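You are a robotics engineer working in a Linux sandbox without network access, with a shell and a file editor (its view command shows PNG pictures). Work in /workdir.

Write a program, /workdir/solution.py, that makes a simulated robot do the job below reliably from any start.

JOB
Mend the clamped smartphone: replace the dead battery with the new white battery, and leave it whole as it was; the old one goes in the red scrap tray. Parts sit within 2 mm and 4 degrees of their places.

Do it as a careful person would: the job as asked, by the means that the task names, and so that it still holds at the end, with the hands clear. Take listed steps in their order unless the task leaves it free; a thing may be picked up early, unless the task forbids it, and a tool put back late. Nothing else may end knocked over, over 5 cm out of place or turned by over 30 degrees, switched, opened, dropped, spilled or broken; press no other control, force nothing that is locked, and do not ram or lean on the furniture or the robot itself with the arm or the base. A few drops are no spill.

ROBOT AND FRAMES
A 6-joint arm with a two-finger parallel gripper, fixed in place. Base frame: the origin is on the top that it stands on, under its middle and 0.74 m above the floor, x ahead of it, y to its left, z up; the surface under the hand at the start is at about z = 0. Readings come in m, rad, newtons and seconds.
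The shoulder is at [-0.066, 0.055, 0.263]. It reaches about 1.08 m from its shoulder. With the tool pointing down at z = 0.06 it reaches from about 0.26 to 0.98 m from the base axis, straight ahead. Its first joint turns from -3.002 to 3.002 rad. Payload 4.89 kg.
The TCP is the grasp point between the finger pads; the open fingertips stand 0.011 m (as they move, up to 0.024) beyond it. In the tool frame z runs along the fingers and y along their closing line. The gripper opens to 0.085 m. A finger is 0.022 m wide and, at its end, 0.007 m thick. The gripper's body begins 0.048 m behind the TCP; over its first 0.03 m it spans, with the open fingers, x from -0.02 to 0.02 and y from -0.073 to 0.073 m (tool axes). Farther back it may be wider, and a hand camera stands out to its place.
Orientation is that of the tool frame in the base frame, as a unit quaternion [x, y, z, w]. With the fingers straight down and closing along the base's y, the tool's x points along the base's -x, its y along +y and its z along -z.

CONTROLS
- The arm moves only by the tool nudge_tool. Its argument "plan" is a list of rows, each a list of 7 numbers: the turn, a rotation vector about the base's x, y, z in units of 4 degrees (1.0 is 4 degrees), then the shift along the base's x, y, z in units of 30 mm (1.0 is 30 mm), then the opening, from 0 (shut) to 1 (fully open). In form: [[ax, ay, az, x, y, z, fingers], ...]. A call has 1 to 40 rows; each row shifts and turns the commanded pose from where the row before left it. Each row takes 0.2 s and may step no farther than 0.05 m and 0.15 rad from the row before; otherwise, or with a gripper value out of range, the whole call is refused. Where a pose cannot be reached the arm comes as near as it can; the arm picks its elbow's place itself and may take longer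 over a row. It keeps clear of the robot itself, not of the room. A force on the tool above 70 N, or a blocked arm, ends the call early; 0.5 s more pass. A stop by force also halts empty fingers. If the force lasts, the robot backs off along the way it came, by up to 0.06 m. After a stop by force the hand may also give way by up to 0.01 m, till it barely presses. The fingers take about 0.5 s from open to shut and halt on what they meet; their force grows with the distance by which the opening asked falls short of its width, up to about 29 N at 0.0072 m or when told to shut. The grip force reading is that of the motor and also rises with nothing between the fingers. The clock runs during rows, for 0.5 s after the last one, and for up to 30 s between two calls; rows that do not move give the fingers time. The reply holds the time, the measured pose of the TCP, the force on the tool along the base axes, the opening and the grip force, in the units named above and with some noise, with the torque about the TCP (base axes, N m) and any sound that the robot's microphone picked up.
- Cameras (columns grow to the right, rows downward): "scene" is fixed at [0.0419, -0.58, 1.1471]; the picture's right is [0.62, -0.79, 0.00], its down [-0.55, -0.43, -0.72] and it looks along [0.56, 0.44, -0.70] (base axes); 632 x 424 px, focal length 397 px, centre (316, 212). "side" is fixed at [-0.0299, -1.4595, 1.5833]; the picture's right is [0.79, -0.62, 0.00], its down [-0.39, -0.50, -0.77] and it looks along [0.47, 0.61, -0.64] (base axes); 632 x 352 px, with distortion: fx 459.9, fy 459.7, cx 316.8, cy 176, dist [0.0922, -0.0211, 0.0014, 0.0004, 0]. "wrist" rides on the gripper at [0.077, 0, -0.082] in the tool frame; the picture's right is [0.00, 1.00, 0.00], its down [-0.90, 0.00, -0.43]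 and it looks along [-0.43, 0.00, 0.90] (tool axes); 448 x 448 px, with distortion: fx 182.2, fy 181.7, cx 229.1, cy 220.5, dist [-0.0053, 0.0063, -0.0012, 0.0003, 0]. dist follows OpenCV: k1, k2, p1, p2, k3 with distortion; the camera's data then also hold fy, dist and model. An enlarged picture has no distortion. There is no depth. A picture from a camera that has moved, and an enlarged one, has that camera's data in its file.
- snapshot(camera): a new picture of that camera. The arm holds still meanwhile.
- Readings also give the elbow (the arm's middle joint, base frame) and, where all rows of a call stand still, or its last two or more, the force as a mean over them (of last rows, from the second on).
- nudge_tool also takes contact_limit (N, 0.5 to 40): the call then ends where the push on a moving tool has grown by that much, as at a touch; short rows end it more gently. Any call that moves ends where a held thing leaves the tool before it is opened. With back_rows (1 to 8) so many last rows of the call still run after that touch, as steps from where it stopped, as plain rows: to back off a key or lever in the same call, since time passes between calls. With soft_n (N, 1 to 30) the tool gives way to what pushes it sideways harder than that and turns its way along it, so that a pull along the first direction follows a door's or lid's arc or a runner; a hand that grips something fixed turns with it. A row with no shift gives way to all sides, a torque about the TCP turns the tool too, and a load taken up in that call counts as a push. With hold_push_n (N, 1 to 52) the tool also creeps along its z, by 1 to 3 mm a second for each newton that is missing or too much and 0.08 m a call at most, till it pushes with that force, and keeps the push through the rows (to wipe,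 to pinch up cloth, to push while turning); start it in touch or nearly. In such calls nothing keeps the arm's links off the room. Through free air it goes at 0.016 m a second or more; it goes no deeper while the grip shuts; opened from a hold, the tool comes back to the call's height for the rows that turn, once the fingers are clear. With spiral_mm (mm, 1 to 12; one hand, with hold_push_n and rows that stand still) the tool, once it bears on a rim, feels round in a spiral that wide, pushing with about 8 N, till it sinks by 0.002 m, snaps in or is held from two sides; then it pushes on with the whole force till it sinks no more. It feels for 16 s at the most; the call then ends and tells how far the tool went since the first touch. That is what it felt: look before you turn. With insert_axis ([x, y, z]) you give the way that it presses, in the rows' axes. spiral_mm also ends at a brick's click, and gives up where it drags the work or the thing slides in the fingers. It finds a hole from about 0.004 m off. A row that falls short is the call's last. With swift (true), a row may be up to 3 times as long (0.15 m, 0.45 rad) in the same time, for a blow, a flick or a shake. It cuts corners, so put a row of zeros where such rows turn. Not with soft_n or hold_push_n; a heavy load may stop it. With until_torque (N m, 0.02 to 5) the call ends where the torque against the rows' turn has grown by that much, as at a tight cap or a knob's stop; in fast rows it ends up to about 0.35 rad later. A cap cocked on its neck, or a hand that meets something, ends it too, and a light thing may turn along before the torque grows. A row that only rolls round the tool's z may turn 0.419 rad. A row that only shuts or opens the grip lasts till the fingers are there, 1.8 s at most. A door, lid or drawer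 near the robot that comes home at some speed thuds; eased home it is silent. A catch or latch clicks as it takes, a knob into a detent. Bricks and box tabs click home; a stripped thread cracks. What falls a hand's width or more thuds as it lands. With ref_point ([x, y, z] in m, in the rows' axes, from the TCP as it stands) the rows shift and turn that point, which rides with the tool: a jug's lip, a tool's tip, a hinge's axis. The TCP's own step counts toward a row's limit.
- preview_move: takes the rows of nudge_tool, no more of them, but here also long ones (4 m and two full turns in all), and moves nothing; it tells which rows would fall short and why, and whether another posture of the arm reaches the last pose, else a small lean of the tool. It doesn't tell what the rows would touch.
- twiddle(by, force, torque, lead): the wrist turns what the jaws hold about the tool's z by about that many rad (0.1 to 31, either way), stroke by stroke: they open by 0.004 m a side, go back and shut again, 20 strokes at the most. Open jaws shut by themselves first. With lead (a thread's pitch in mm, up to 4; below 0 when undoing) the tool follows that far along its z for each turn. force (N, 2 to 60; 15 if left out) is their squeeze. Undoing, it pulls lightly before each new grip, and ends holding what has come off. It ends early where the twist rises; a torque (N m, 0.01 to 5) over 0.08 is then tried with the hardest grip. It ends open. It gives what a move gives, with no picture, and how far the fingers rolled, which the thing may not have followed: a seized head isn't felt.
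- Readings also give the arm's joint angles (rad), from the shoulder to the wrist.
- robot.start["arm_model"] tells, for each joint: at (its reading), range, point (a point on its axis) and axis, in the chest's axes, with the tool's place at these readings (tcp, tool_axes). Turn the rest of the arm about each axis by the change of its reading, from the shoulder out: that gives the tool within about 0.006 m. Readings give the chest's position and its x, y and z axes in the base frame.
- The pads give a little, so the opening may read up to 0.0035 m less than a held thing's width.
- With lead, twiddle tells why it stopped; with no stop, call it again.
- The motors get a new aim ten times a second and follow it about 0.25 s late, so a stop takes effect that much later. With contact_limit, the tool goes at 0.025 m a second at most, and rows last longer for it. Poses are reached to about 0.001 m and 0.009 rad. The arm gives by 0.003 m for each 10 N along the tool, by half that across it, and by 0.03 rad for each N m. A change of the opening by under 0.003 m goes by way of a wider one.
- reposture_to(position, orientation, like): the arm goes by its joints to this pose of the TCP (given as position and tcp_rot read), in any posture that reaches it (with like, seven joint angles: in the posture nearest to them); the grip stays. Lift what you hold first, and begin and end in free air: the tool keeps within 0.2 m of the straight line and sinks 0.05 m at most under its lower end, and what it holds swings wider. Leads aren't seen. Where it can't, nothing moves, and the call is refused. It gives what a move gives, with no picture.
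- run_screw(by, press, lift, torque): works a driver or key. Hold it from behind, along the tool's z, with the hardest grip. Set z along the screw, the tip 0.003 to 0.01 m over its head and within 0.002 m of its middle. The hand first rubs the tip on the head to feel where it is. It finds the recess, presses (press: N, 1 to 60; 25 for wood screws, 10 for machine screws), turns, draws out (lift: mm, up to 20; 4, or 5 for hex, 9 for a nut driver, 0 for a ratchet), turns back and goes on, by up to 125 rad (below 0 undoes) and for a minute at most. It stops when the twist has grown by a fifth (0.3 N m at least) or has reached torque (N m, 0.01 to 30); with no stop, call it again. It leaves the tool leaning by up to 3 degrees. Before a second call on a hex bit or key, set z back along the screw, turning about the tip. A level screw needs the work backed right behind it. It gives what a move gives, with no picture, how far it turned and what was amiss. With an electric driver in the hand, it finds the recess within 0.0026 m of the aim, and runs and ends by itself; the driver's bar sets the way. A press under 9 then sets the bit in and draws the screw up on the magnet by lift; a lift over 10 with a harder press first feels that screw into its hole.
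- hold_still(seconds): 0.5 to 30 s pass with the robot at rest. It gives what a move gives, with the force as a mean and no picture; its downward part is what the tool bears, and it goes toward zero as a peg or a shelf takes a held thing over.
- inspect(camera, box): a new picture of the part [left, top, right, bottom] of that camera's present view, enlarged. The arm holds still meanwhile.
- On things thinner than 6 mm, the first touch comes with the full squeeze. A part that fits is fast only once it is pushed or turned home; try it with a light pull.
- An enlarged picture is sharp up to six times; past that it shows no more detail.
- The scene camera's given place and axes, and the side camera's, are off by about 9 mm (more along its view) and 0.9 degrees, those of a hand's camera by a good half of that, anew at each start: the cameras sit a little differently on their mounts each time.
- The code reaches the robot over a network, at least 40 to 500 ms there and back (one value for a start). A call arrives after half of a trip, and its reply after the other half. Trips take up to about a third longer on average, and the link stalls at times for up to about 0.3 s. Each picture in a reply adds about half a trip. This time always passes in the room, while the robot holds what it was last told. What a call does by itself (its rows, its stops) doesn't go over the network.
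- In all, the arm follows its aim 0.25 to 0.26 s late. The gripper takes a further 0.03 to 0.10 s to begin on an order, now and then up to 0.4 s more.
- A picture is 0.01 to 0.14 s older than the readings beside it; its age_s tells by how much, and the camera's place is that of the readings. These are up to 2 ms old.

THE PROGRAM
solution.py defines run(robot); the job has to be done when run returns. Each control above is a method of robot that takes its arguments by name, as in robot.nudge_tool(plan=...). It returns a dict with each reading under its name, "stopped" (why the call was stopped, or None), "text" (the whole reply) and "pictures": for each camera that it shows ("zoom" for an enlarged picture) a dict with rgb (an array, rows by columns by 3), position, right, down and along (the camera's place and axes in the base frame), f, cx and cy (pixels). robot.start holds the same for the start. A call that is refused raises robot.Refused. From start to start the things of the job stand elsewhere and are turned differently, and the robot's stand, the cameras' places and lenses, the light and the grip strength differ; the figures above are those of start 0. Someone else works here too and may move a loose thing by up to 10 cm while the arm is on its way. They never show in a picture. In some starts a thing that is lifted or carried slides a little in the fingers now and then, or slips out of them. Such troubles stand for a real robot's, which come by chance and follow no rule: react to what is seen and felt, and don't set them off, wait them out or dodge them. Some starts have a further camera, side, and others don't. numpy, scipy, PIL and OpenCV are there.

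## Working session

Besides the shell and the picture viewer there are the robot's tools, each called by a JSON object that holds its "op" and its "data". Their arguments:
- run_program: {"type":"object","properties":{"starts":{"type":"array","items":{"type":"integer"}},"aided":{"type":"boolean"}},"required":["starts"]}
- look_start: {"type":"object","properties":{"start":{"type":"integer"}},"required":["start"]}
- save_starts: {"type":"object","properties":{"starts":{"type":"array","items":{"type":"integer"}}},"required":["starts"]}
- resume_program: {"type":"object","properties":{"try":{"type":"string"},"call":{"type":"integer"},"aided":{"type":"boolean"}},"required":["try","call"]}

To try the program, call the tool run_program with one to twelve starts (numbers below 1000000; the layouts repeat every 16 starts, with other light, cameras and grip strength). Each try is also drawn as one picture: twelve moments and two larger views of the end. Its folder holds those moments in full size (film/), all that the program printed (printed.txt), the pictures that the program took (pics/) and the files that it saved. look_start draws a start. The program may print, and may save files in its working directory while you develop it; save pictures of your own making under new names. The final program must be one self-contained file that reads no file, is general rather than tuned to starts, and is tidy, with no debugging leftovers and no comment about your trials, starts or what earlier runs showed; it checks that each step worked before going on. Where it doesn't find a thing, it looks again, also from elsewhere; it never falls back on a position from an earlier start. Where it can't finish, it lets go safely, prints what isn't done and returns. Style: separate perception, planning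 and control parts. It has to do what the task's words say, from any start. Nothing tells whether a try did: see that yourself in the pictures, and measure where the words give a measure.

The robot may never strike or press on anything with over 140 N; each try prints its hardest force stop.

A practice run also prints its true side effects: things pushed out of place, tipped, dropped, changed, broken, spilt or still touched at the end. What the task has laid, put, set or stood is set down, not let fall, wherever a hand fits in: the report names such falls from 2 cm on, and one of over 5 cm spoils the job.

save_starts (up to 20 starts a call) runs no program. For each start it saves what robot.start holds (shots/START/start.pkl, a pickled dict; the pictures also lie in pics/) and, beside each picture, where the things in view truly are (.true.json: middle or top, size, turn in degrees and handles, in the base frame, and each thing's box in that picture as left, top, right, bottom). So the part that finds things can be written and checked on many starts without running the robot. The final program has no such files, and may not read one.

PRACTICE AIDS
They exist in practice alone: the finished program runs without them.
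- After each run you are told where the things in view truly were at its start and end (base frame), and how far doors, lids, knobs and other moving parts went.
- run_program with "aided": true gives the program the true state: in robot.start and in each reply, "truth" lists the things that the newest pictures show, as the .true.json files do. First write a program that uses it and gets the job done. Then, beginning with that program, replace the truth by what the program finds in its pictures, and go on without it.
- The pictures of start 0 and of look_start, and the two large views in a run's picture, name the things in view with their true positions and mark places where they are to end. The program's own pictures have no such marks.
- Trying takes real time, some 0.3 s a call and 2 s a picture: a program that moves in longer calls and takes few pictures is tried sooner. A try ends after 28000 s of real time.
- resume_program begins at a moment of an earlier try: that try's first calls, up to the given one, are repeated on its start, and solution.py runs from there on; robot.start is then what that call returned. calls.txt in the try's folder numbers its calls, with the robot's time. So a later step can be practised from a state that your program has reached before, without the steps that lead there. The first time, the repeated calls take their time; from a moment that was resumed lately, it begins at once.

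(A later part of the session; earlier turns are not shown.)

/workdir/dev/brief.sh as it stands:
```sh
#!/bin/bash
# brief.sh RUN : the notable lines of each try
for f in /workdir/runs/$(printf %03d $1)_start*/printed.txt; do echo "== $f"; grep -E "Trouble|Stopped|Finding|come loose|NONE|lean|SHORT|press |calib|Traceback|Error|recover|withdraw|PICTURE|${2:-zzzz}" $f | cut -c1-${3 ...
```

{"op": "run_program", "data": {"starts": [2,4,5,10,11,13,15,28], "aided": true}}

```text
start 2: the program ran to its end; ended at 629 s after 480 calls; force stops 0; side effects: none; picture: runs/031_start2/film.png
truly, at the start (base frame, m): white battery middle [0.525, 0.295, 0.017], turned -3.0 degrees; camera cover plate middle [0.354, 0.328, 0.032], turned 0.0 degrees; green back cover middle [0.354, 0.28, 0.036], turned 0.0 degrees; red scrap tray top [0.673, 0.334, 0.003], turned 12.0 degrees; battery rest middle [0.524, 0.289, 0.007], turned -3.0 degrees
truly, at the end (base frame, m): white battery middle [0.354, 0.275, 0.028], turned 0.0 degrees; camera cover plate middle [0.354, 0.328, 0.032], turned 0.0 degrees; green back cover middle [0.354, 0.28, 0.036], turned 0.0 degrees; dead battery middle [0.66, 0.335, 0.007], turned 12.0 degrees; red scrap tray top [0.66, 0.335, 0.003], turned 12.0 degrees; battery rest middle [0.524, 0.289, 0.007], turned -3.0 degrees; red scrap tray middle [0.66, 0.335, 0.012], turned 12.0 degrees; leaflet middle [0.258, 0.53, 0.133], turned -7.0 degrees
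 plate t=559.5 call=426 cpu=18
    sight camera cover plate: v78 q 0.92 [-0.13 48.29 30.46] yaw 0.08 tilt [-0.42 -2.57] TRUE [0.354, 0.328, 0.032] 0.0 tilt 0
Done: fit the camera cover plate.
  locate back cover t=562.5 call=430 cpu=18
    sight back cover: v79 q 0.93 [-118.1     0.49    7.01] yaw 0.02 tilt [-0.27 -0.03] TRUE [0.236, 0.28, 0.011] 0.0 tilt 0
  pick back cover t=565.5 call=433 cpu=19
    grip [ 0.  -8.   3.5] 0 misses 0
    spots [array([ 118., -137.]), array([ 190., -141.]), array([ 262., -137.])]
    sight back cover: v80 q 0.94 [-118.14    0.38    6.99] yaw -0.02 tilt [-0.19  0.05] TRUE [0.236, 0.28, 0.011] 0.0 tilt 0
    feel short 0.4 lateral [0.1  0.36] F [0.09 0.31 0.4 ]
    fingers 22 -> 30.6 ff 17.5 F [-0.08 -0.15  0.16] z 34.3
    sight back cover: v81 q 0.93 [-118.85    1.     48.4 ] yaw -0.11 tilt [-0.24  0.03] TRUE [0.236, 0.281, 0.052] 0.0 tilt 0
    held [ 0.07 -0.24  0.49] [-0.06  0.32  0.08] ff 18.3
  seat  t=593.9 call=453 cpu=19
    sight back cover: v82 q 0.88 [-0.28  0.53 48.36] yaw -0.08 tilt [ 0.36 -0.37] TRUE [0.354, 0.28, 0.053] 0.0 tilt 0
    held [-0.09 -0.56  0.7 ] [-0.08  0.07  0.03] ff 18.1
    sight back cover: v83 q 0.95 [-0.26  0.65 40.71] yaw -0.05 tilt [-0.23  0.05] TRUE [0.354, 0.28, 0.045] 0.0 tilt 0
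    held [ 0.06 -0.58  0.68] [-0.04  0.29  0.04] ff 18.1
      [609.8] [-0.21 -8.21 59.5 ] yaw 0.02 tilt [0.08 0.08] F [-1.2  0.5 -0.3] T [0.0, 0.0, -0.02] o 0.0306 ['snap'] stopped in row 12: the force on the tool changed by as much  
    feel short 3.0 lateral [-0.37  0.29] F [-1.2  0.5 -0.3]
    search v84 back cover n3 r0.02: q 0.81 [-0.19  0.31 31.97] yaw -0.02 tilt [-0.14  0.01]
    sight back cover: v85 q 0.81 [-0.19  0.31 31.97] yaw -0.02 tilt [-0.14  0.01] TRUE [0.354, 0.28, 0.036] 0.0 tilt 0
    held [ 0.05 -0.53  0.73] [-0.08  0.31  0.03] ff 18.4
    fingers 41 -> 41.1 ff 0.2 F [-0.37  0.21 -0.19] z 59.5
  locate back cover t=616.1 call=468 cpu=20
    sight back cover: v86 q 0.94 [-0.13  0.32 31.92] yaw -0.04 tilt [-0.11 -0.11] TRUE [0.354, 0.28, 0.036] 0.0 tilt 0
Done: fit the back cover.
  locate scrap tray t=619.8 call=472 cpu=20
    sight scrap tray: v87 q 1.00 [306.61  53.79  23.5 ] yaw -167.62 tilt [0. 0.] TRUE [0.66, 0.335, 0.012] 12.0 tilt 0
  locate dead battery t=623.5 call=475 cpu=20
    sight dead battery: v88 q 0.97 [307.64  48.94   8.02] yaw 12.19 tilt [-0.9 -0.6] TRUE [0.66, 0.335, 0.007] 12.0 tilt 0
Done: leave the dead battery in the scrap tray.
  withdraw  t=625.7 call=478 cpu=20

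start 4: the program ran to its end; ended at 347 s after 288 calls; force stops 0; side effects: none; picture: runs/031_start4/film.png
truly, at the start (base frame, m): white battery middle [0.468, 0.296, 0.017], turned 13.0 degrees; camera cover plate middle [0.304, 0.328, 0.032], turned 0.0 degrees; green back cover middle [0.304, 0.28, 0.036], turned 0.0 degrees; red scrap tray top [0.62, 0.227, 0.003], turned 15.0 degrees; battery rest middle [0.469, 0.29, 0.007], turned 13.0 degrees; leaflet middle [0.239, 0.519, 0.133], turned 11.0 degrees; red scrap tray middle [0.62, 0.227, 0.012], turned 15.0 degrees
truly, at the end (base frame, m): white battery middle [0.304, 0.275, 0.028], turned 0.0 degrees; camera cover plate middle [0.304, 0.328, 0.032], turned 1.0 degrees; green back cover middle [0.304, 0.28, 0.036], turned 0.0 degrees; dead battery middle [0.619, 0.226, 0.007], turned 15.0 degrees; red scrap tray top [0.62, 0.227, 0.003], turned 15.0 degrees; battery rest middle [0.469, 0.29, 0.007], turned 13.0 degrees; red scrap tray middle [0.62, 0.227, 0.012], turned 15.0 degrees; leaflet middle [0.239, 0.519, 0.133], turned 11.0 degrees
0.1 lateral [0.24 0.16] F [-0.32  0.24 -0.1 ]
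    fingers 22 -> 30.7 ff 34.1 F [0.13 0.1  0.26] z 33.8
    sight back cover: v48 q 0.95 [ 117.13 -141.56   47.85] yaw -0.00 tilt [-0.12  0.09] TRUE [0.421, 0.138, 0.052] 0.0 tilt 0
    held [-0.54 -0.6   0.24] [ 0.15 -0.26  0.  ] ff 33.8
  seat  t=297.3 call=244 cpu=10
    sight back cover: v49 q 0.95 [ 0.16  0.34 47.53] yaw 0.06 tilt [0.04 0.12] TRUE [0.304, 0.28, 0.052] 0.0 tilt 0
    held [-0.59 -0.87  0.35] [ 0.19 -0.41 -0.06] ff 33.7
    sight back cover: v50 q 0.95 [ 0.44  0.44 40.54] yaw 0.09 tilt [0.03 0.13] TRUE [0.304, 0.28, 0.045] 0.0 tilt 0
    held [-0.58 -0.88  0.34] [ 0.18 -0.39 -0.08] ff 33.7
      [311.3] [ 0.39 -8.97 62.4 ] yaw -0.15 tilt [-0.32 -0.32] F [-1.1 -0.5 -0.2] T [-0.03, 0.02, -0.05] o 0.0307  stopped in row 7: the force on the tool changed by as much a 
    feel short 6.3 lateral [ 0.07 -1.02] F [-1.1 -0.5 -0.2]
    sight back cover: v51 q 0.93 [ 0.93 -0.33 35.37] yaw 0.09 tilt [0.12 0.03] TRUE [0.305, 0.279, 0.04] 0.0 tilt 0
    held [-0.6  -0.66  0.22] [ 0.12 -0.49 -0.12] ff 33.6
    sight back cover: v52 q 0.95 [ 0.44 -1.08 40.04] yaw 0.10 tilt [0.06 0.02] TRUE [0.304, 0.279, 0.044] 0.0 tilt 0
    held [-0.59 -0.7   0.26] [ 0.12 -0.44 -0.1 ] ff 33.9
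    sight back cover: v53 q 0.90 [-0.4   0.2  39.77] yaw 0.16 tilt [0.06 0.05] TRUE [0.304, 0.28, 0.044] 0.0 tilt 0
    held [-0.56 -0.8   0.32] [ 0.14 -0.45 -0.15] ff 33.2
      [323.7] [-0.81 -8.48 59.  ] yaw 0.01 tilt [-0.32 -0.16] F [ 2.2  1.1 -3.6] T [-0.06, 0.16, 0.02] o 0.0307 ['snap'] stopped in row 9: the force on the tool changed by as much a 
    feel short 2.9 lateral [-0.33  0.23] F [ 2.2  1.1 -3.6]
    sight back cover: v54 q 0.94 [-0.21  0.25 31.78] yaw 0.04 tilt [-0.01  0.09] TRUE [0.304, 0.28, 0.036] 0.0 tilt 0
    held [-0.6  -0.77  0.4 ] [ 0.05 -0.38 -0.05] ff 33.9
    fingers 41 -> 40.8 ff 0.2 F [0.21 0.01 0.41] z 59.0
  locate back cover t=335.5 call=276 cpu=11
    sight back cover: v55 q 0.93 [ 0.28  0.06 31.74] yaw 0.00 tilt [-0.06 -0.04] TRUE [0.304, 0.28, 0.036] 0.0 tilt 0
Done: fit the back cover.
  locate scrap tray t=338.9 call=280 cpu=11
    sight scrap tray: v56 q 1.00 [316.53 -52.13  23.5 ] yaw 14.70 tilt [0. 0.] TRUE [0.62, 0.227, 0.012] 15.0 tilt 0
  locate dead battery t=342.4 call=283 cpu=11
    sight dead battery: v57 q 0.97 [316.99 -58.07   7.75] yaw 14.55 tilt [-0.87 -1.38] TRUE [0.619, 0.226, 0.007] 15.0 tilt 0
Done: leave the dead battery in the scrap tray.
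  withdraw  t=344.3 call=286 cpu=11

start 5: the program ran to its end; ended at 398 s after 341 calls; force stops 0; side effects: none; picture: runs/031_start5/film.png
truly, at the start (base frame, m): white battery middle [0.198, -0.42, 0.017], turned -75.0 degrees; camera cover plate middle [0.228, -0.254, 0.032], turned -90.0 degrees; green back cover middle [0.18, -0.254, 0.036], turned -90.0 degrees; red scrap tray top [0.184, -0.56, 0.003], turned -88.0 degrees; red scrap tray middle [0.184, -0.56, 0.012], turned -88.0 degrees; leaflet middle [0.417, -0.296, 0.133], turned -95.0 degrees; battery rest middle [0.192, -0.422, 0.007], turned -75.0 degrees; steel tweezers middle [0.455, -0.674, 0.002], turned -70.0 degrees
truly, at the end (base frame, m): white battery middle [0.175, -0.254, 0.028], turned -90.0 degrees; camera cover plate middle [0.228, -0.254, 0.032], turned -90.0 degrees; green back cover middle [0.18, -0.254, 0.036], turned -90.0 degrees; dead battery middle [0.185, -0.561, 0.007], turned -88.0 degrees; red scrap tray top [0.184, -0.56, 0.003], turned -88.0 degrees; battery rest middle [0.192, -0.422, 0.007], turned -75.0 degrees; red scrap tray middle [0.184, -0.56, 0.012], turned -88.0 degrees; leaflet middle [0.417, -0.296, 0.133], turned -95.0 degrees
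camera cover plate: v54 q 0.94 [-0.02 48.3  30.69] yaw -0.37 tilt [-0.42 -2.77] TRUE [0.228, -0.254, 0.032] -90.0 tilt 0
Done: fit the camera cover plate.
  locate back cover t=336.5 call=293 cpu=13
    sight back cover: v55 q 0.92 [443.84  -0.76   6.98] yaw -0.00 tilt [-0.19 -0.01] TRUE [0.18, -0.698, 0.011] -90.0 tilt 0
  pick back cover t=340.8 call=296 cpu=13
    grip [ 0.  -8.   3.5] 0 misses 0
    unreachable ['[  99.28 -148.33   33.8 ] yaw -0.00 tilt']
    unreachable ['[ 167.34 -166.72   33.8 ] yaw -0.00 tilt']
    unreachable ['[ 239.41 -177.71   33.8 ] yaw -0.00 tilt']
    spots []
    sight back cover: v56 q 0.94 [443.63  -0.77   6.95] yaw -0.00 tilt [-0.03  0.01] TRUE [0.18, -0.698, 0.011] -90.0 tilt 0
    feel short -0.2 lateral [-0.89  0.51] F [0.18 0.14 0.05]
    fingers 22 -> 30.5 ff 26.9 F [0.24 0.06 0.27] z 33.6
    sight back cover: v57 q 0.96 [444.48  -0.47  49.04] yaw -0.09 tilt [-0.16  0.03] TRUE [0.18, -0.698, 0.053] -90.0 tilt 0
    held [ 0.02  0.68 -0.04] [-0.33  0.22  0.22] ff 26.4
  seat  t=369.5 call=319 cpu=13
    sight back cover: v58 q 0.96 [ 0.13 -0.15 48.36] yaw -0.04 tilt [-0.14 -0.03] TRUE [0.18, -0.254, 0.052] -90.0 tilt 0
    held [ 0.06  0.8  -0.06] [-0.39  0.2   0.15] ff 26.7
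    sight back cover: v59 q 0.96 [-0.15 -0.12 40.16] yaw 0.04 tilt [ 0.14 -0.02] TRUE [0.18, -0.254, 0.044] -90.0 tilt 0
    held [ 0.    0.77 -0.06] [-0.38  0.04  0.08] ff 26.6
      [380.8] [-0.08 -7.37 58.7 ] yaw 0.18 tilt [0.23 0.34] F [ 0.2 -2.  -2.1] T [-0.01, -0.02, 0.01] o 0.0305 ['snap'] stopped in row 10: the force on the tool changed by as much  
    feel short 3.0 lateral [0.15 0.09] F [ 0.2 -2.  -2.1]
    sight back cover: v60 q 0.96 [-0.08 -0.06 31.85] yaw 0.01 tilt [-0.11 -0.05] TRUE [0.18, -0.254, 0.036] -90.0 tilt 0
    held [0.04 0.72 0.05] [-0.4   0.29  0.15] ff 26.8
    fingers 41 -> 41.1 ff 0.0 F [-0.09 -0.24 -0.4 ] z 59.9
  locate back cover t=386.1 call=329 cpu=13
    sight back cover: v61 q 0.92 [-0.05  0.11 31.83] yaw 0.03 tilt [-0.24 -0.19] TRUE [0.18, -0.254, 0.036] -90.0 tilt 0
Done: fit the back cover.
  locate scrap tray t=389.6 call=333 cpu=13
    sight scrap tray: v62 q 1.00 [306.52   4.22  23.5 ] yaw -178.37 tilt [0. 0.] TRUE [0.184, -0.56, 0.012] -88.0 tilt 0
  locate dead battery t=393.0 call=336 cpu=13
    sight dead battery: v63 q 0.97 [306.99  -1.69   7.69] yaw 1.86 tilt [-0.07 -1.1 ] TRUE [0.185, -0.561, 0.007] -88.0 tilt 0
Done: leave the dead battery in the scrap tray.
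  withdraw  t=395.1 call=339 cpu=13

start 10: the program ran to its end; ended at 336 s after 278 calls; force stops 0; side effects: none; picture: runs/031_start10/film.png
truly, at the start (base frame, m): white battery middle [0.439, 0.265, 0.017], turned -32.0 degrees; camera cover plate middle [0.304, 0.328, 0.032], turned 0.0 degrees; green back cover middle [0.304, 0.28, 0.036], turned 0.0 degrees; red scrap tray top [0.628, 0.327, 0.003], turned -30.0 degrees; leaflet middle [0.264, 0.508, 0.133], turned 10.0 degrees; battery rest middle [0.436, 0.259, 0.007], turned -32.0 degrees
truly, at the end (base frame, m): white battery middle [0.304, 0.275, 0.028], turned 0.0 degrees; camera cover plate middle [0.304, 0.328, 0.032], turned 1.0 degrees; green back cover middle [0.304, 0.28, 0.036], turned 0.0 degrees; dead battery middle [0.628, 0.328, 0.007], turned -30.0 degrees; red scrap tray top [0.628, 0.327, 0.003], turned -30.0 degrees; battery rest middle [0.436, 0.259, 0.007], turned -32.0 degrees; red scrap tray middle [0.628, 0.327, 0.012], turned -30.0 degrees; leaflet middle [0.264, 0.508, 0.133], turned 10.0 degrees
e t=268.6 call=221 cpu=10
    sight camera cover plate: v45 q 0.98 [-0.07 47.96 30.39] yaw 0.48 tilt [-0.49  0.2 ] TRUE [0.304, 0.328, 0.032] 1.0 tilt 0
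Done: fit the camera cover plate.
  locate back cover t=271.3 call=225 cpu=10
    sight back cover: v46 q 0.93 [ 229.11 -126.62    6.81] yaw 0.51 tilt [-0.07  0.01] TRUE [0.533, 0.153, 0.011] 1.0 tilt 0
  pick back cover t=274.6 call=228 cpu=11
    grip [ 0.  -8.   3.5] 0 misses 0
    spots [array([466., -52.]), array([482.,  20.]), array([503.,  88.])]
    sight back cover: v47 q 0.95 [ 229.13 -126.71    6.83] yaw 0.51 tilt [-0.07 -0.03] TRUE [0.533, 0.153, 0.011] 1.0 tilt 0
    feel short -0.2 lateral [ 0.64 -0.01] F [ 0.05 -0.28  0.14]
    fingers 22 -> 30.8 ff 21.2 F [ 0.22  0.02 -0.05] z 33.5
    sight back cover: v48 q 0.95 [ 229.69 -126.05   49.01] yaw 0.49 tilt [-0.27 -0.09] TRUE [0.534, 0.154, 0.053] 1.0 tilt 0
    held [ 0.17 -0.66 -0.3 ] [ 0.35 -0.04  0.45] ff 20.6
  seat  t=304.1 call=252 cpu=11
    sight back cover: v49 q 0.96 [-0.37  0.18 48.02] yaw 0.01 tilt [0.39 0.18] TRUE [0.304, 0.28, 0.053] 0.0 tilt 1
    held [ 0.11 -1.19 -0.05] [ 0.47 -0.19  0.41] ff 20.6
    sight back cover: v50 q 0.91 [-0.64 -0.66 40.29] yaw 0.29 tilt [ 0.37 -0.06] TRUE [0.303, 0.279, 0.044] 0.0 tilt 0
    held [ 0.05 -1.14 -0.08] [ 0.44 -0.32  0.31] ff 20.0
      [318.4] [ 0.13 -8.83 58.7 ] yaw 0.64 tilt [-0.16 -0.16] F [-0.6  0.2 -1.5] T [0.04, -0.01, -0.01] o 0.0308 ['snap'] stopped in row 10: the force on the tool changed by as much  
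    feel short 3.0 lateral [-0.33 -0.09] F [-0.6  0.2 -1.5]
    search v51 back cover n3 r0.02: q 0.84 [ 0.08  0.25 31.9 ] yaw 0.16 tilt [-0.07 -0.03]
    sight back cover: v52 q 0.84 [ 0.08  0.25 31.9 ] yaw 0.16 tilt [-0.07 -0.03] TRUE [0.304, 0.28, 0.036] 0.0 tilt 0
    held [ 0.05 -1.07 -0.  ] [ 0.2  -0.2   0.43] ff 20.3
    fingers 41 -> 41.3 ff 0.1 F [-0.1   0.01 -0.57] z 59.7
  locate back cover t=324.1 call=266 cpu=12
    sight back cover: v53 q 0.93 [-0.05  0.23 31.89] yaw 0.19 tilt [-0.08 -0.08] TRUE [0.304, 0.28, 0.036] 0.0 tilt 0
Done: fit the back cover.
  locate scrap tray t=327.0 call=270 cpu=12
    sight scrap tray: v54 q 1.00 [324.34  46.99  23.5 ] yaw 150.15 tilt [0. 0.] TRUE [0.628, 0.327, 0.012] -30.0 tilt 0
  locate dead battery t=330.6 call=273 cpu=12
    sight dead battery: v55 q 0.97 [320.58  42.75   7.49] yaw -29.72 tilt [ 0.51 -2.51] TRUE [0.628, 0.328, 0.007] -30.0 tilt 0
Done: leave the dead battery in the scrap tray.
  withdraw  t=332.5 call=276 cpu=12

start 11: the program ran to its end; ended at 371 s after 288 calls; force stops 0; side effects: none; picture: runs/031_start11/film.png
truly, at the start (base frame, m): white battery middle [0.556, 0.263, 0.017], turned -7.0 degrees; camera cover plate middle [0.404, 0.278, 0.032], turned 0.0 degrees; green back cover middle [0.404, 0.23, 0.036], turned 0.0 degrees; red scrap tray top [0.723, 0.231, 0.003], turned -7.0 degrees; leaflet middle [0.459, 0.497, 0.133], turned -4.0 degrees; amber tape roll middle [-0.016, 0.525, 0.01], turned 0.0 degrees
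truly, at the end (base frame, m): white battery middle [0.404, 0.225, 0.028], turned 0.0 degrees; camera cover plate middle [0.404, 0.278, 0.032], turned 0.0 degrees; green back cover middle [0.404, 0.23, 0.036], turned 0.0 degrees; dead battery middle [0.723, 0.231, 0.007], turned -7.0 degrees; red scrap tray top [0.723, 0.231, 0.003], turned -7.0 degrees; battery rest middle [0.556, 0.257, 0.007], turned -7.0 degrees; red scrap tray middle [0.723, 0.231, 0.012], turned -7.0 degrees; leaflet middle [0.459, 0.497, 0.133], turned -4.0 degrees
ll=241 cpu=10
    grip [ 0.  -8.   3.5] 0 misses 0
    spots [array([ 117., -122.]), array([ 189., -122.]), array([ 233., -178.])]
    sight back cover: v48 q 0.93 [-127.13    4.33    7.01] yaw 0.14 tilt [-0.1   0.08] TRUE [0.277, 0.235, 0.011] 0.0 tilt 0
    feel short -0.2 lateral [0.91 0.33] F [0.38 0.14 0.15]
    fingers 22 -> 30.8 ff 30.5 F [0.18 0.2  0.37] z 33.7
    sight back cover: v49 q 0.92 [-127.74    4.65   47.83] yaw 0.07 tilt [-0.04  0.02] TRUE [0.276, 0.235, 0.052] 0.0 tilt 0
    held [-0.   -0.73 -0.33] [-0.05  0.15 -0.15] ff 31.3
  seat  t=333.4 call=259 cpu=11
    sight back cover: v50 q 0.88 [ 1.32  1.68 48.69] yaw 0.10 tilt [-0.05  0.1 ] TRUE [0.405, 0.231, 0.053] 0.0 tilt 0
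    held [ 0.04 -1.24 -0.11] [ 0.03  0.14 -0.22] ff 31.3
    sight back cover: v51 q 0.91 [-0.79 -0.05 40.67] yaw 0.13 tilt [-0.04  0.08] TRUE [0.403, 0.229, 0.045] 0.0 tilt 0
    held [ 0.05 -1.31 -0.08] [ 0.03  0.14 -0.23] ff 30.8
      [344.3] [ 0.56 -9.21 59.9 ] yaw -0.09 tilt [0.08 0.08] F [0.1 0.5 0.6] T [0.01, 0.03, -0.06] o 0.0308  stopped in row 10: the force on the tool changed by as much  
    feel short 4.2 lateral [-0.1 -0.5] F [0.1 0.5 0.6]
    search v52 back cover n3 r0.02: q 0.77 [ 0.55 -0.12 33.25] yaw 0.07 tilt [-0.04  0.04]
    sight back cover: v53 q 0.77 [ 0.55 -0.12 33.25] yaw 0.07 tilt [-0.04  0.04] TRUE [0.404, 0.229, 0.037] 0.0 tilt 0
    held [ 0.02 -1.11 -0.15] [-0.09  0.13 -0.2 ] ff 31.5
    fingers 41 -> 40.6 ff 0.0 F [-0.12  0.89  0.19] z 59.8
  press back cover t=350.8 call=271 cpu=11
    sight back cover: v54 q 0.88 [ 0.47 -0.28 33.43] yaw -0.05 tilt [-0.09  0.  ] TRUE [0.404, 0.23, 0.037] 0.0 tilt 0
      [357.3] [ 0.06 -7.91 71.4 ] yaw 0.23 tilt [-0.08  0.08] F [-1.5 -0.6  5.9] T [0.07, 0.2, 0.02] o 0.0039 ['snap'] stopped in row 16: the force on the tool changed by as much  
    feel short 5.3 lateral [-0.09 -0.06] F [-1.5 -0.6  5.9]
  locate back cover t=359.3 call=276 cpu=12
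    sight back cover: v55 q 0.94 [ 0.   -0.17 32.14] yaw -0.00 tilt [-0.07 -0.01] TRUE [0.404, 0.23, 0.036] 0.0 tilt 0
Done: fit the back cover.
  locate scrap tray t=362.1 call=280 cpu=12
    sight scrap tray: v56 q 1.00 [318.75   1.54  23.5 ] yaw -7.44 tilt [0. 0.] TRUE [0.723, 0.231, 0.012] -7.0 tilt 0
  locate dead battery t=365.8 call=283 cpu=12
    sight dead battery: v57 q 0.96 [317.8   -3.87   7.57] yaw -7.20 tilt [ 0.82 -1.29] TRUE [0.723, 0.231, 0.007] -7.0 tilt 0
Done: leave the dead battery in the scrap tray.
  withdraw  t=367.9 call=286 cpu=12

start 13: the program ran to its end; ended at 359 s after 303 calls; force stops 0; side effects: none; picture: runs/031_start13/film.png
truly, at the start (base frame, m): white battery middle [0.559, 0.157, 0.017], turned -22.0 degrees; camera cover plate middle [0.404, 0.228, 0.032], turned 0.0 degrees; green back cover middle [0.404, 0.18, 0.036], turned 0.0 degrees; red scrap tray top [0.705, 0.235, 0.003], turned 5.0 degrees; leaflet middle [0.491, 0.453, 0.133], turned 6.0 degrees; battery rest middle [0.557, 0.151, 0.007], turned -22.0 degrees; red scrap tray middle [0.705, 0.235, 0.012], turned 5.0 degrees; steel tweezers middle [0.824, 0.455, 0.002], turned 20.0 degrees
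truly, at the end (base frame, m): white battery middle [0.404, 0.175, 0.028], turned 0.0 degrees; camera cover plate middle [0.404, 0.228, 0.032], turned 0.0 degrees; green back cover middle [0.404, 0.18, 0.036], turned 0.0 degrees; dead battery middle [0.707, 0.237, 0.007], turned 5.0 degrees; red scrap tray top [0.705, 0.235, 0.003], turned 5.0 degrees; battery rest middle [0.557, 0.151, 0.007], turned -22.0 degrees; red scrap tray middle [0.705, 0.235, 0.012], turned 5.0 degrees; leaflet middle [0.491, 0.453, 0.133], turned 6.0 degrees
cover plate.
  locate back cover t=289.9 call=247 cpu=13
    sight back cover: v50 q 0.94 [ 249.78 -128.79    7.12] yaw -0.01 tilt [0.13 0.07] TRUE [0.654, 0.051, 0.011] 0.0 tilt 0
  pick back cover t=293.2 call=250 cpu=13
    grip [ 0.  -8.   3.5] 0 misses 0
    spots [array([440.,   4.]), array([440.,  76.]), array([473., -60.])]
    sight back cover: v51 q 0.93 [ 249.72 -128.87    7.18] yaw -0.08 tilt [-0.07 -0.  ] TRUE [0.654, 0.051, 0.011] 0.0 tilt 0
    feel short 0.4 lateral [0.47 0.53] F [-0.02  0.19  0.08]
    fingers 22 -> 30.9 ff 23.5 F [-0.04 -0.06  0.24] z 34.5
    sight back cover: v52 q 0.91 [ 250.95 -128.5    50.04] yaw -0.00 tilt [-0.12 -0.03] TRUE [0.655, 0.052, 0.054] 0.0 tilt 0
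    held [-0.12 -0.33  0.56] [ 0.15  0.29 -0.09] ff 23.0
  seat  t=323.4 call=274 cpu=13
    search v53 back cover n3 r0.02: q 0.80 [ 0.29 -1.62 47.96] yaw 0.04 tilt [-0.    0.03]
    sight back cover: v54 q 0.80 [ 0.29 -1.62 47.96] yaw 0.04 tilt [-0.    0.03] TRUE [0.404, 0.178, 0.052] 0.0 tilt 0
    held [-0.17 -0.85  0.84] [ 0.22  0.21 -0.12] ff 23.0
    search v55 back cover n3 r0.02: q 0.83 [-0.24 -0.41 39.38] yaw 0.08 tilt [0.   0.05]
    sight back cover: v56 q 0.83 [-0.24 -0.41 39.38] yaw 0.08 tilt [0.   0.05] TRUE [0.404, 0.179, 0.044] 0.0 tilt 0
    held [-0.15 -0.77  0.81] [ 0.21  0.19 -0.16] ff 23.0
      [340.1] [-0.08 -8.46 59.5 ] yaw -0.13 tilt [ 0.32 -0.16] F [ 0.  -0.7 -1.6] T [-0.06, 0.01, 0.02] o 0.0309 ['snap'] stopped in row 11: the force on the tool changed by as much  
    feel short 2.9 lateral [-0.32 -0.06] F [ 0.  -0.7 -1.6]
    search v57 back cover n3 r0.02: q 0.80 [ 0.03  0.26 31.89] yaw 0.03 tilt [-0.01  0.02]
    sight back cover: v58 q 0.80 [ 0.03  0.27 31.89] yaw 0.03 tilt [-0.01  0.02] TRUE [0.404, 0.18, 0.036] 0.0 tilt 0
    held [-0.12 -0.74  0.81] [ 0.16  0.25 -0.14] ff 23.4
    fingers 41 -> 41.2 ff 0.1 F [ 0.1   0.21 -0.12] z 59.5
  locate back cover t=347.7 call=291 cpu=15
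    sight back cover: v59 q 0.94 [ 0.08  0.1  32.02] yaw 0.05 tilt [-0.03 -0.04] TRUE [0.404, 0.18, 0.036] 0.0 tilt 0
Done: fit the back cover.
  locate scrap tray t=350.6 call=295 cpu=15
    sight scrap tray: v60 q 1.00 [300.92  55.16  23.5 ] yaw -175.34 tilt [0. 0.] TRUE [0.705, 0.235, 0.012] 5.0 tilt 0
  locate dead battery t=353.8 call=298 cpu=15
    sight dead battery: v61 q 0.97 [303.29  50.89   7.6 ] yaw 4.94 tilt [ 0.18 -0.58] TRUE [0.707, 0.237, 0.007] 5.0 tilt 0
Done: leave the dead battery in the scrap tray.
  withdraw  t=355.6 call=301 cpu=15

start 15: the program ran to its end; ended at 362 s after 277 calls; force stops 0; side effects: none; picture: runs/031_start15/film.png
truly, at the start (base frame, m): white battery middle [0.48, 0.334, 0.017], turned 20.0 degrees; camera cover plate middle [0.354, 0.328, 0.032], turned 0.0 degrees; green back cover middle [0.354, 0.28, 0.036], turned 0.0 degrees; red scrap tray top [0.521, 0.154, 0.003], turned 6.0 degrees; leaflet middle [0.485, 0.528, 0.133], turned 2.0 degrees; battery rest middle [0.482, 0.328, 0.007], turned 20.0 degrees
truly, at the end (base frame, m): white battery middle [0.354, 0.275, 0.028], turned 0.0 degrees; camera cover plate middle [0.354, 0.328, 0.032], turned 1.0 degrees; green back cover middle [0.354, 0.28, 0.036], turned 0.0 degrees; dead battery middle [0.521, 0.155, 0.007], turned 7.0 degrees; red scrap tray top [0.521, 0.154, 0.003], turned 6.0 degrees; red scrap tray middle [0.521, 0.154, 0.012], turned 6.0 degrees; battery rest middle [0.482, 0.328, 0.007], turned 20.0 degrees; leaflet middle [0.485, 0.528, 0.133], turned 2.0 degrees
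ate t=292.3 call=221 cpu=10
    sight camera cover plate: v46 q 0.98 [ 0.22 48.43 30.73] yaw 0.48 tilt [-0.33 -1.77] TRUE [0.354, 0.328, 0.032] 1.0 tilt 0
Done: fit the camera cover plate.
  locate back cover t=295.3 call=225 cpu=10
    sight back cover: v47 q 0.93 [-120.2    -0.15    6.97] yaw 0.05 tilt [-0.09  0.1 ] TRUE [0.234, 0.28, 0.011] 0.0 tilt 0
  pick back cover t=298.2 call=228 cpu=10
    grip [ 0.  -8.   3.5] 0 misses 0
    spots [array([303., -11.]), array([311., -83.]), array([359.,  34.])]
    sight back cover: v48 q 0.95 [-120.09    0.58    6.81] yaw 0.03 tilt [-0.    0.16] TRUE [0.234, 0.28, 0.011] 0.0 tilt 0
    feel short 0.3 lateral [-0.42 -0.64] F [ 0.22 -0.05 -0.04]
    fingers 22 -> 30.6 ff 26.2 F [-0.47 -0.02  2.07] z 33.9
    sight back cover: v49 q 0.94 [-120.08    0.38   49.51] yaw 0.04 tilt [-0.04  0.16] TRUE [0.234, 0.279, 0.054] 0.0 tilt 0
    held [-0.06  0.25  0.07] [-0.18  0.29  0.29] ff 26.0
  seat  t=323.6 call=246 cpu=10
    sight back cover: v50 q 0.96 [ 0.54 -0.56 48.66] yaw 0.06 tilt [-0.56  0.06] TRUE [0.355, 0.279, 0.053] 0.0 tilt 0
    held [-0.04  0.11  0.13] [-0.19  0.29  0.25] ff 26.2
    sight back cover: v51 q 0.96 [ 0.23  0.7  40.73] yaw 0.07 tilt [0.19 0.2 ] TRUE [0.354, 0.28, 0.045] 0.0 tilt 0
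    held [-0.08  0.09  0.14] [-0.16  0.26  0.25] ff 25.9
      [339.2] [-0.25 -7.22 58.9 ] yaw 0.01 tilt [0.16 0.32] F [ 0.6  3.7 -0.5] T [-0.05, 0.14, 0.02] o 0.0306 ['snap'] stopped in row 10: the force on the tool changed by as much  
    feel short 3.0 lateral [-0.69  0.18] F [ 0.6  3.7 -0.5]
    search v52 back cover n3 r0.02: q 0.84 [-0.11  0.55 31.98] yaw -0.19 tilt [-0.04  0.13]
    sight back cover: v53 q 0.84 [-0.11  0.55 31.98] yaw -0.19 tilt [-0.04  0.13] TRUE [0.354, 0.28, 0.036] 0.0 tilt 0
    held [-0.09  0.17  0.1 ] [-0.26  0.21  0.21] ff 26.0
    fingers 41 -> 41.2 ff 0.1 F [-0.13 -0.02 -0.02] z 58.8
  locate back cover t=350.6 call=265 cpu=11
    sight back cover: v54 q 0.94 [ 0.03  0.16 32.11] yaw -0.20 tilt [-0.03  0.05] TRUE [0.354, 0.28, 0.036] 0.0 tilt 0
Done: fit the back cover.
  locate scrap tray t=353.9 call=269 cpu=11
    sight scrap tray: v55 q 1.00 [ 167.1  -125.89   23.5 ] yaw -173.49 tilt [0. 0.] TRUE [0.521, 0.154, 0.012] 6.0 tilt 0
  locate dead battery t=357.2 call=272 cpu=11
    sight dead battery: v56 q 0.98 [ 167.84 -130.8     8.36] yaw 6.58 tilt [-0.53 -0.22] TRUE [0.521, 0.155, 0.007] 7.0 tilt 0
Done: leave the dead battery in the scrap tray.
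  withdraw  t=359.4 call=275 cpu=11

start 28: the program ran to its end; ended at 467 s after 336 calls; force stops 0; side effects: none; picture: runs/031_start28/film.png
truly, at the start (base frame, m): white battery middle [0.452, 0.252, 0.017], turned -13.0 degrees; camera cover plate middle [0.304, 0.278, 0.032], turned 0.0 degrees; green back cover middle [0.304, 0.23, 0.036], turned 0.0 degrees; red scrap tray top [0.588, 0.275, 0.003], turned -8.0 degrees; leaflet middle [0.331, 0.494, 0.133], turned -5.0 degrees; battery rest middle [0.45, 0.246, 0.007], turned -13.0 degrees; red scrap tray middle [0.588, 0.275, 0.012], turned -8.0 degrees
truly, at the end (base frame, m): white battery middle [0.304, 0.225, 0.028], turned 0.0 degrees; camera cover plate middle [0.304, 0.278, 0.032], turned 0.0 degrees; green back cover middle [0.304, 0.23, 0.036], turned 0.0 degrees; dead battery middle [0.587, 0.275, 0.007], turned -8.0 degrees; red scrap tray top [0.588, 0.275, 0.003], turned -8.0 degrees; battery rest middle [0.45, 0.246, 0.007], turned -13.0 degrees; red scrap tray middle [0.588, 0.275, 0.012], turned -8.0 degrees; leaflet middle [0.331, 0.494, 0.133], turned -5.0 degrees
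lt [0.3  0.17] TRUE [0.304, 0.231, 0.054] 0.0 tilt 0
    held [-0.23 -0.42  1.23] [-0.05 -0.14 -0.28] ff 41.4
    search v58 back cover n3 r0.02: q 0.83 [ 0.09  0.8  40.68] yaw 0.23 tilt [-0.06 -0.11]
    sight back cover: v59 q 0.83 [ 0.09  0.8  40.68] yaw 0.23 tilt [-0.06 -0.11] TRUE [0.304, 0.23, 0.045] 0.0 tilt 0
    held [-0.2  -0.58  1.24] [-0.01 -0.17 -0.36] ff 41.2
      [428.9] [-0.11 -7.64 60.  ] yaw -0.25 tilt [-0.08  0.08] F [ 2.1  0.7 -2.5] T [0.04, 0.03, -0.01] o 0.0311 ['snap'] stopped in row 11: the force on the tool changed by as much  
    feel short 3.0 lateral [-0.94 -0.1 ] F [ 2.1  0.7 -2.5]
    search v60 back cover n3 r0.02: q 0.82 [ 0.    0.98 31.8 ] yaw 0.08 tilt [-0.06  0.24]
    sight back cover: v61 q 0.82 [ 0.    0.98 31.8 ] yaw 0.08 tilt [-0.06  0.24] TRUE [0.304, 0.23, 0.036] 0.0 tilt 0
    held [-0.09 -0.74  1.37] [ 0.03  0.1  -0.29] ff 41.9
      [438.5] [-0.11 -7.64 59.9 ] yaw -0.73 tilt [-0.08  0.08] F [-0.14  0.18 -0.03] T [-0.01, 0.0, 0.0] o 0.0417 ['pop']  
    fingers 41 -> 41.7 ff 0.1 F [-0.14  0.18 -0.03] z 59.9
  press back cover t=440.7 call=317 cpu=16
    search v62 back cover n3 r0.02: q 0.79 [-0.1   0.84 31.21] yaw -0.00 tilt [-0.04  0.19]
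    sight back cover: v63 q 0.81 [-0.09  0.28 31.41] yaw -0.03 tilt [-0.08 -0.01] TRUE [0.304, 0.23, 0.036] 0.0 tilt 0
      [448.5] [ 0.39 -7.94 71.2 ] yaw 0.24 tilt [-0.08  0.08] F [-1.   0.1  1.9] T [-0.01, 0.09, 0.01] o 0.0029 ['snap'] stopped in row 18: the force on the tool changed by as much  
    feel short 5.1 lateral [-0.06 -0.39] F [-1.   0.1  1.9]
      [449.5] [ 0.29 -7.94 71.6 ] yaw 0.24 tilt [-0.08  0.08] F [-0.4  0.6  0.6] T [0.03, 0.02, 0.01] o 0.0029  stopped in row 2: the held thing left the tool; the commande 
Trouble with the back cover: it slipped out of the fingers.
  recover  t=449.5 call=322 cpu=17
    fingers 8 -> 8.6 ff 0.0 F [ 0.09  0.11 -0.1 ] z 71.6
  locate back cover t=453.4 call=324 cpu=17
    sight back cover: v64 q 0.93 [-0.02  0.24 31.99] yaw -0.07 tilt [-0.24 -0.03] TRUE [0.304, 0.23, 0.036] 0.0 tilt 0
Done: fit the back cover.
  locate scrap tray t=457.2 call=328 cpu=17
    sight scrap tray: v65 q 1.00 [283.42  45.66  23.5 ] yaw 172.11 tilt [0. 0.] TRUE [0.588, 0.275, 0.012] -8.0 tilt 0
  locate dead battery t=461.1 call=331 cpu=17
    sight dead battery: v66 q 0.97 [281.63  40.64   7.79] yaw -7.57 tilt [ 0.1  -0.51] TRUE [0.587, 0.275, 0.007] -8.0 tilt 0
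Done: leave the dead battery in the scrap tray.
  withdraw  t=463.5 call=334 cpu=17
```

```bash
cd /workdir; dev/brief.sh 31 "left the tool|grip .* -?(90|180) " 170 | grep -v "lean -\|recover\|calib\|withdraw\|press "; grep -n "scrap tray:" runs/031_start2/printed.txt | cut -c1-170
```

```text
== /workdir/runs/031_start10/printed.txt
== /workdir/runs/031_start11/printed.txt
== /workdir/runs/031_start13/printed.txt
    sight camera cover plate: NONE
Trouble with the camera cover plate: it is no longer where it was.
    sight camera cover plate: NONE
== /workdir/runs/031_start15/printed.txt
== /workdir/runs/031_start2/printed.txt
      [157.1] [221.68  31.25  63.9 ] yaw 8.14 tilt [-0.11  0.4 ] F [0.  0.5 0.6] T [0.05, 0.0, 0.02] o 0.0462  stopped in row 14: the held thing left the tool; the comman
Trouble with the dead battery: it slipped out of the fingers.
    sight dead battery: NONE
Trouble with the dead battery: the fingers met something on the way down.
Trouble with the dead battery: the fingers met something on the way down.
Trouble with the dead battery: the fingers met something on the way down.
Trouble with the dead battery: the fingers met something on the way down.
Trouble with the dead battery: the fingers met something on the way down.
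Trouble with the dead battery: the fingers met something on the way down.
    grip [-3.  0. -4.] -90 misses 6
== /workdir/runs/031_start28/printed.txt
      [115.0] [-98.75  73.55  69.8 ] yaw 0.40 tilt [-0.16 -0.  ] F [0.7 0.4 0.6] T [0.05, -0.01, 0.03] o 0.0069  stopped in row 7: the held thing left the tool; the comma
Trouble with the camera cover plate: it slipped out of the fingers.
    sight camera cover plate: NONE
      [449.5] [ 0.29 -7.94 71.6 ] yaw 0.24 tilt [-0.08  0.08] F [-0.4  0.6  0.6] T [0.03, 0.02, 0.01] o 0.0029  stopped in row 2: the held thing left the tool; the comman
Trouble with the back cover: it slipped out of the fingers.
== /workdir/runs/031_start4/printed.txt
== /workdir/runs/031_start5/printed.txt
Trouble with the dead battery: it slipped out of the fingers.
54:    sight scrap tray: v22 q 1.00 [318.78  53.3   23.5 ] yaw -168.18 tilt [0. 0.] TRUE [0.673, 0.334, 0.012] 12.0 tilt 0
72:    sight scrap tray: v26 q 1.00 [320.19  53.55  23.5 ] yaw -168.70 tilt [0. 0.] TRUE [0.674, 0.334, 0.012] 11.0 tilt 0
89:    sight scrap tray: v32 q 1.00 [309.73  54.24  23.5 ] yaw -168.45 tilt [0. 0.] TRUE [0.664, 0.335, 0.012] 12.0 tilt 0
103:    sight scrap tray: v36 q 1.00 [306.15  53.77  23.5 ] yaw -168.15 tilt [0. 0.] TRUE [0.66, 0.335, 0.012] 12.0 tilt 0
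116:    sight scrap tray: v39 q 1.00 [306.68  54.11  23.5 ] yaw -168.15 tilt [0. 0.] TRUE [0.66, 0.335, 0.012] 12.0 tilt 0
129:    sight scrap tray: v42 q 1.00 [307.27  54.31  23.5 ] yaw -168.14 tilt [0. 0.] TRUE [0.661, 0.335, 0.012] 12.0 tilt 0
142:    sight scrap tray: v45 q 1.00 [306.17  53.86  23.5 ] yaw -167.69 tilt [0. 0.] TRUE [0.66, 0.335, 0.012] 12.0 tilt 0
155:    sight scrap tray: v48 q 1.00 [306.31  54.04  23.5 ] yaw -167.65 tilt [0. 0.] TRUE [0.66, 0.335, 0.012] 12.0 tilt 0
179:    sight scrap tray: v54 q 1.00 [306.22  53.98  23.5 ] yaw -167.66 tilt [0. 0.] TRUE [0.66, 0.335, 0.012] 12.0 tilt 0
193:    sight scrap tray: v59 q 1.00 [306.09  54.38  23.5 ] yaw -167.59 tilt [0. 0.] TRUE [0.66, 0.335, 0.012] 12.0 tilt 0
198:    sight scrap tray: v60 q 1.00 [306.36  53.92  23.5 ] yaw -167.63 tilt [0. 0.] TRUE [0.66, 0.335, 0.012] 12.0 tilt 0
276:    sight scrap tray: v87 q 1.00 [306.61  53.79  23.5 ] yaw -167.62 tilt [0. 0.] TRUE [0.66, 0.335, 0.012] 12.0 tilt 0
```

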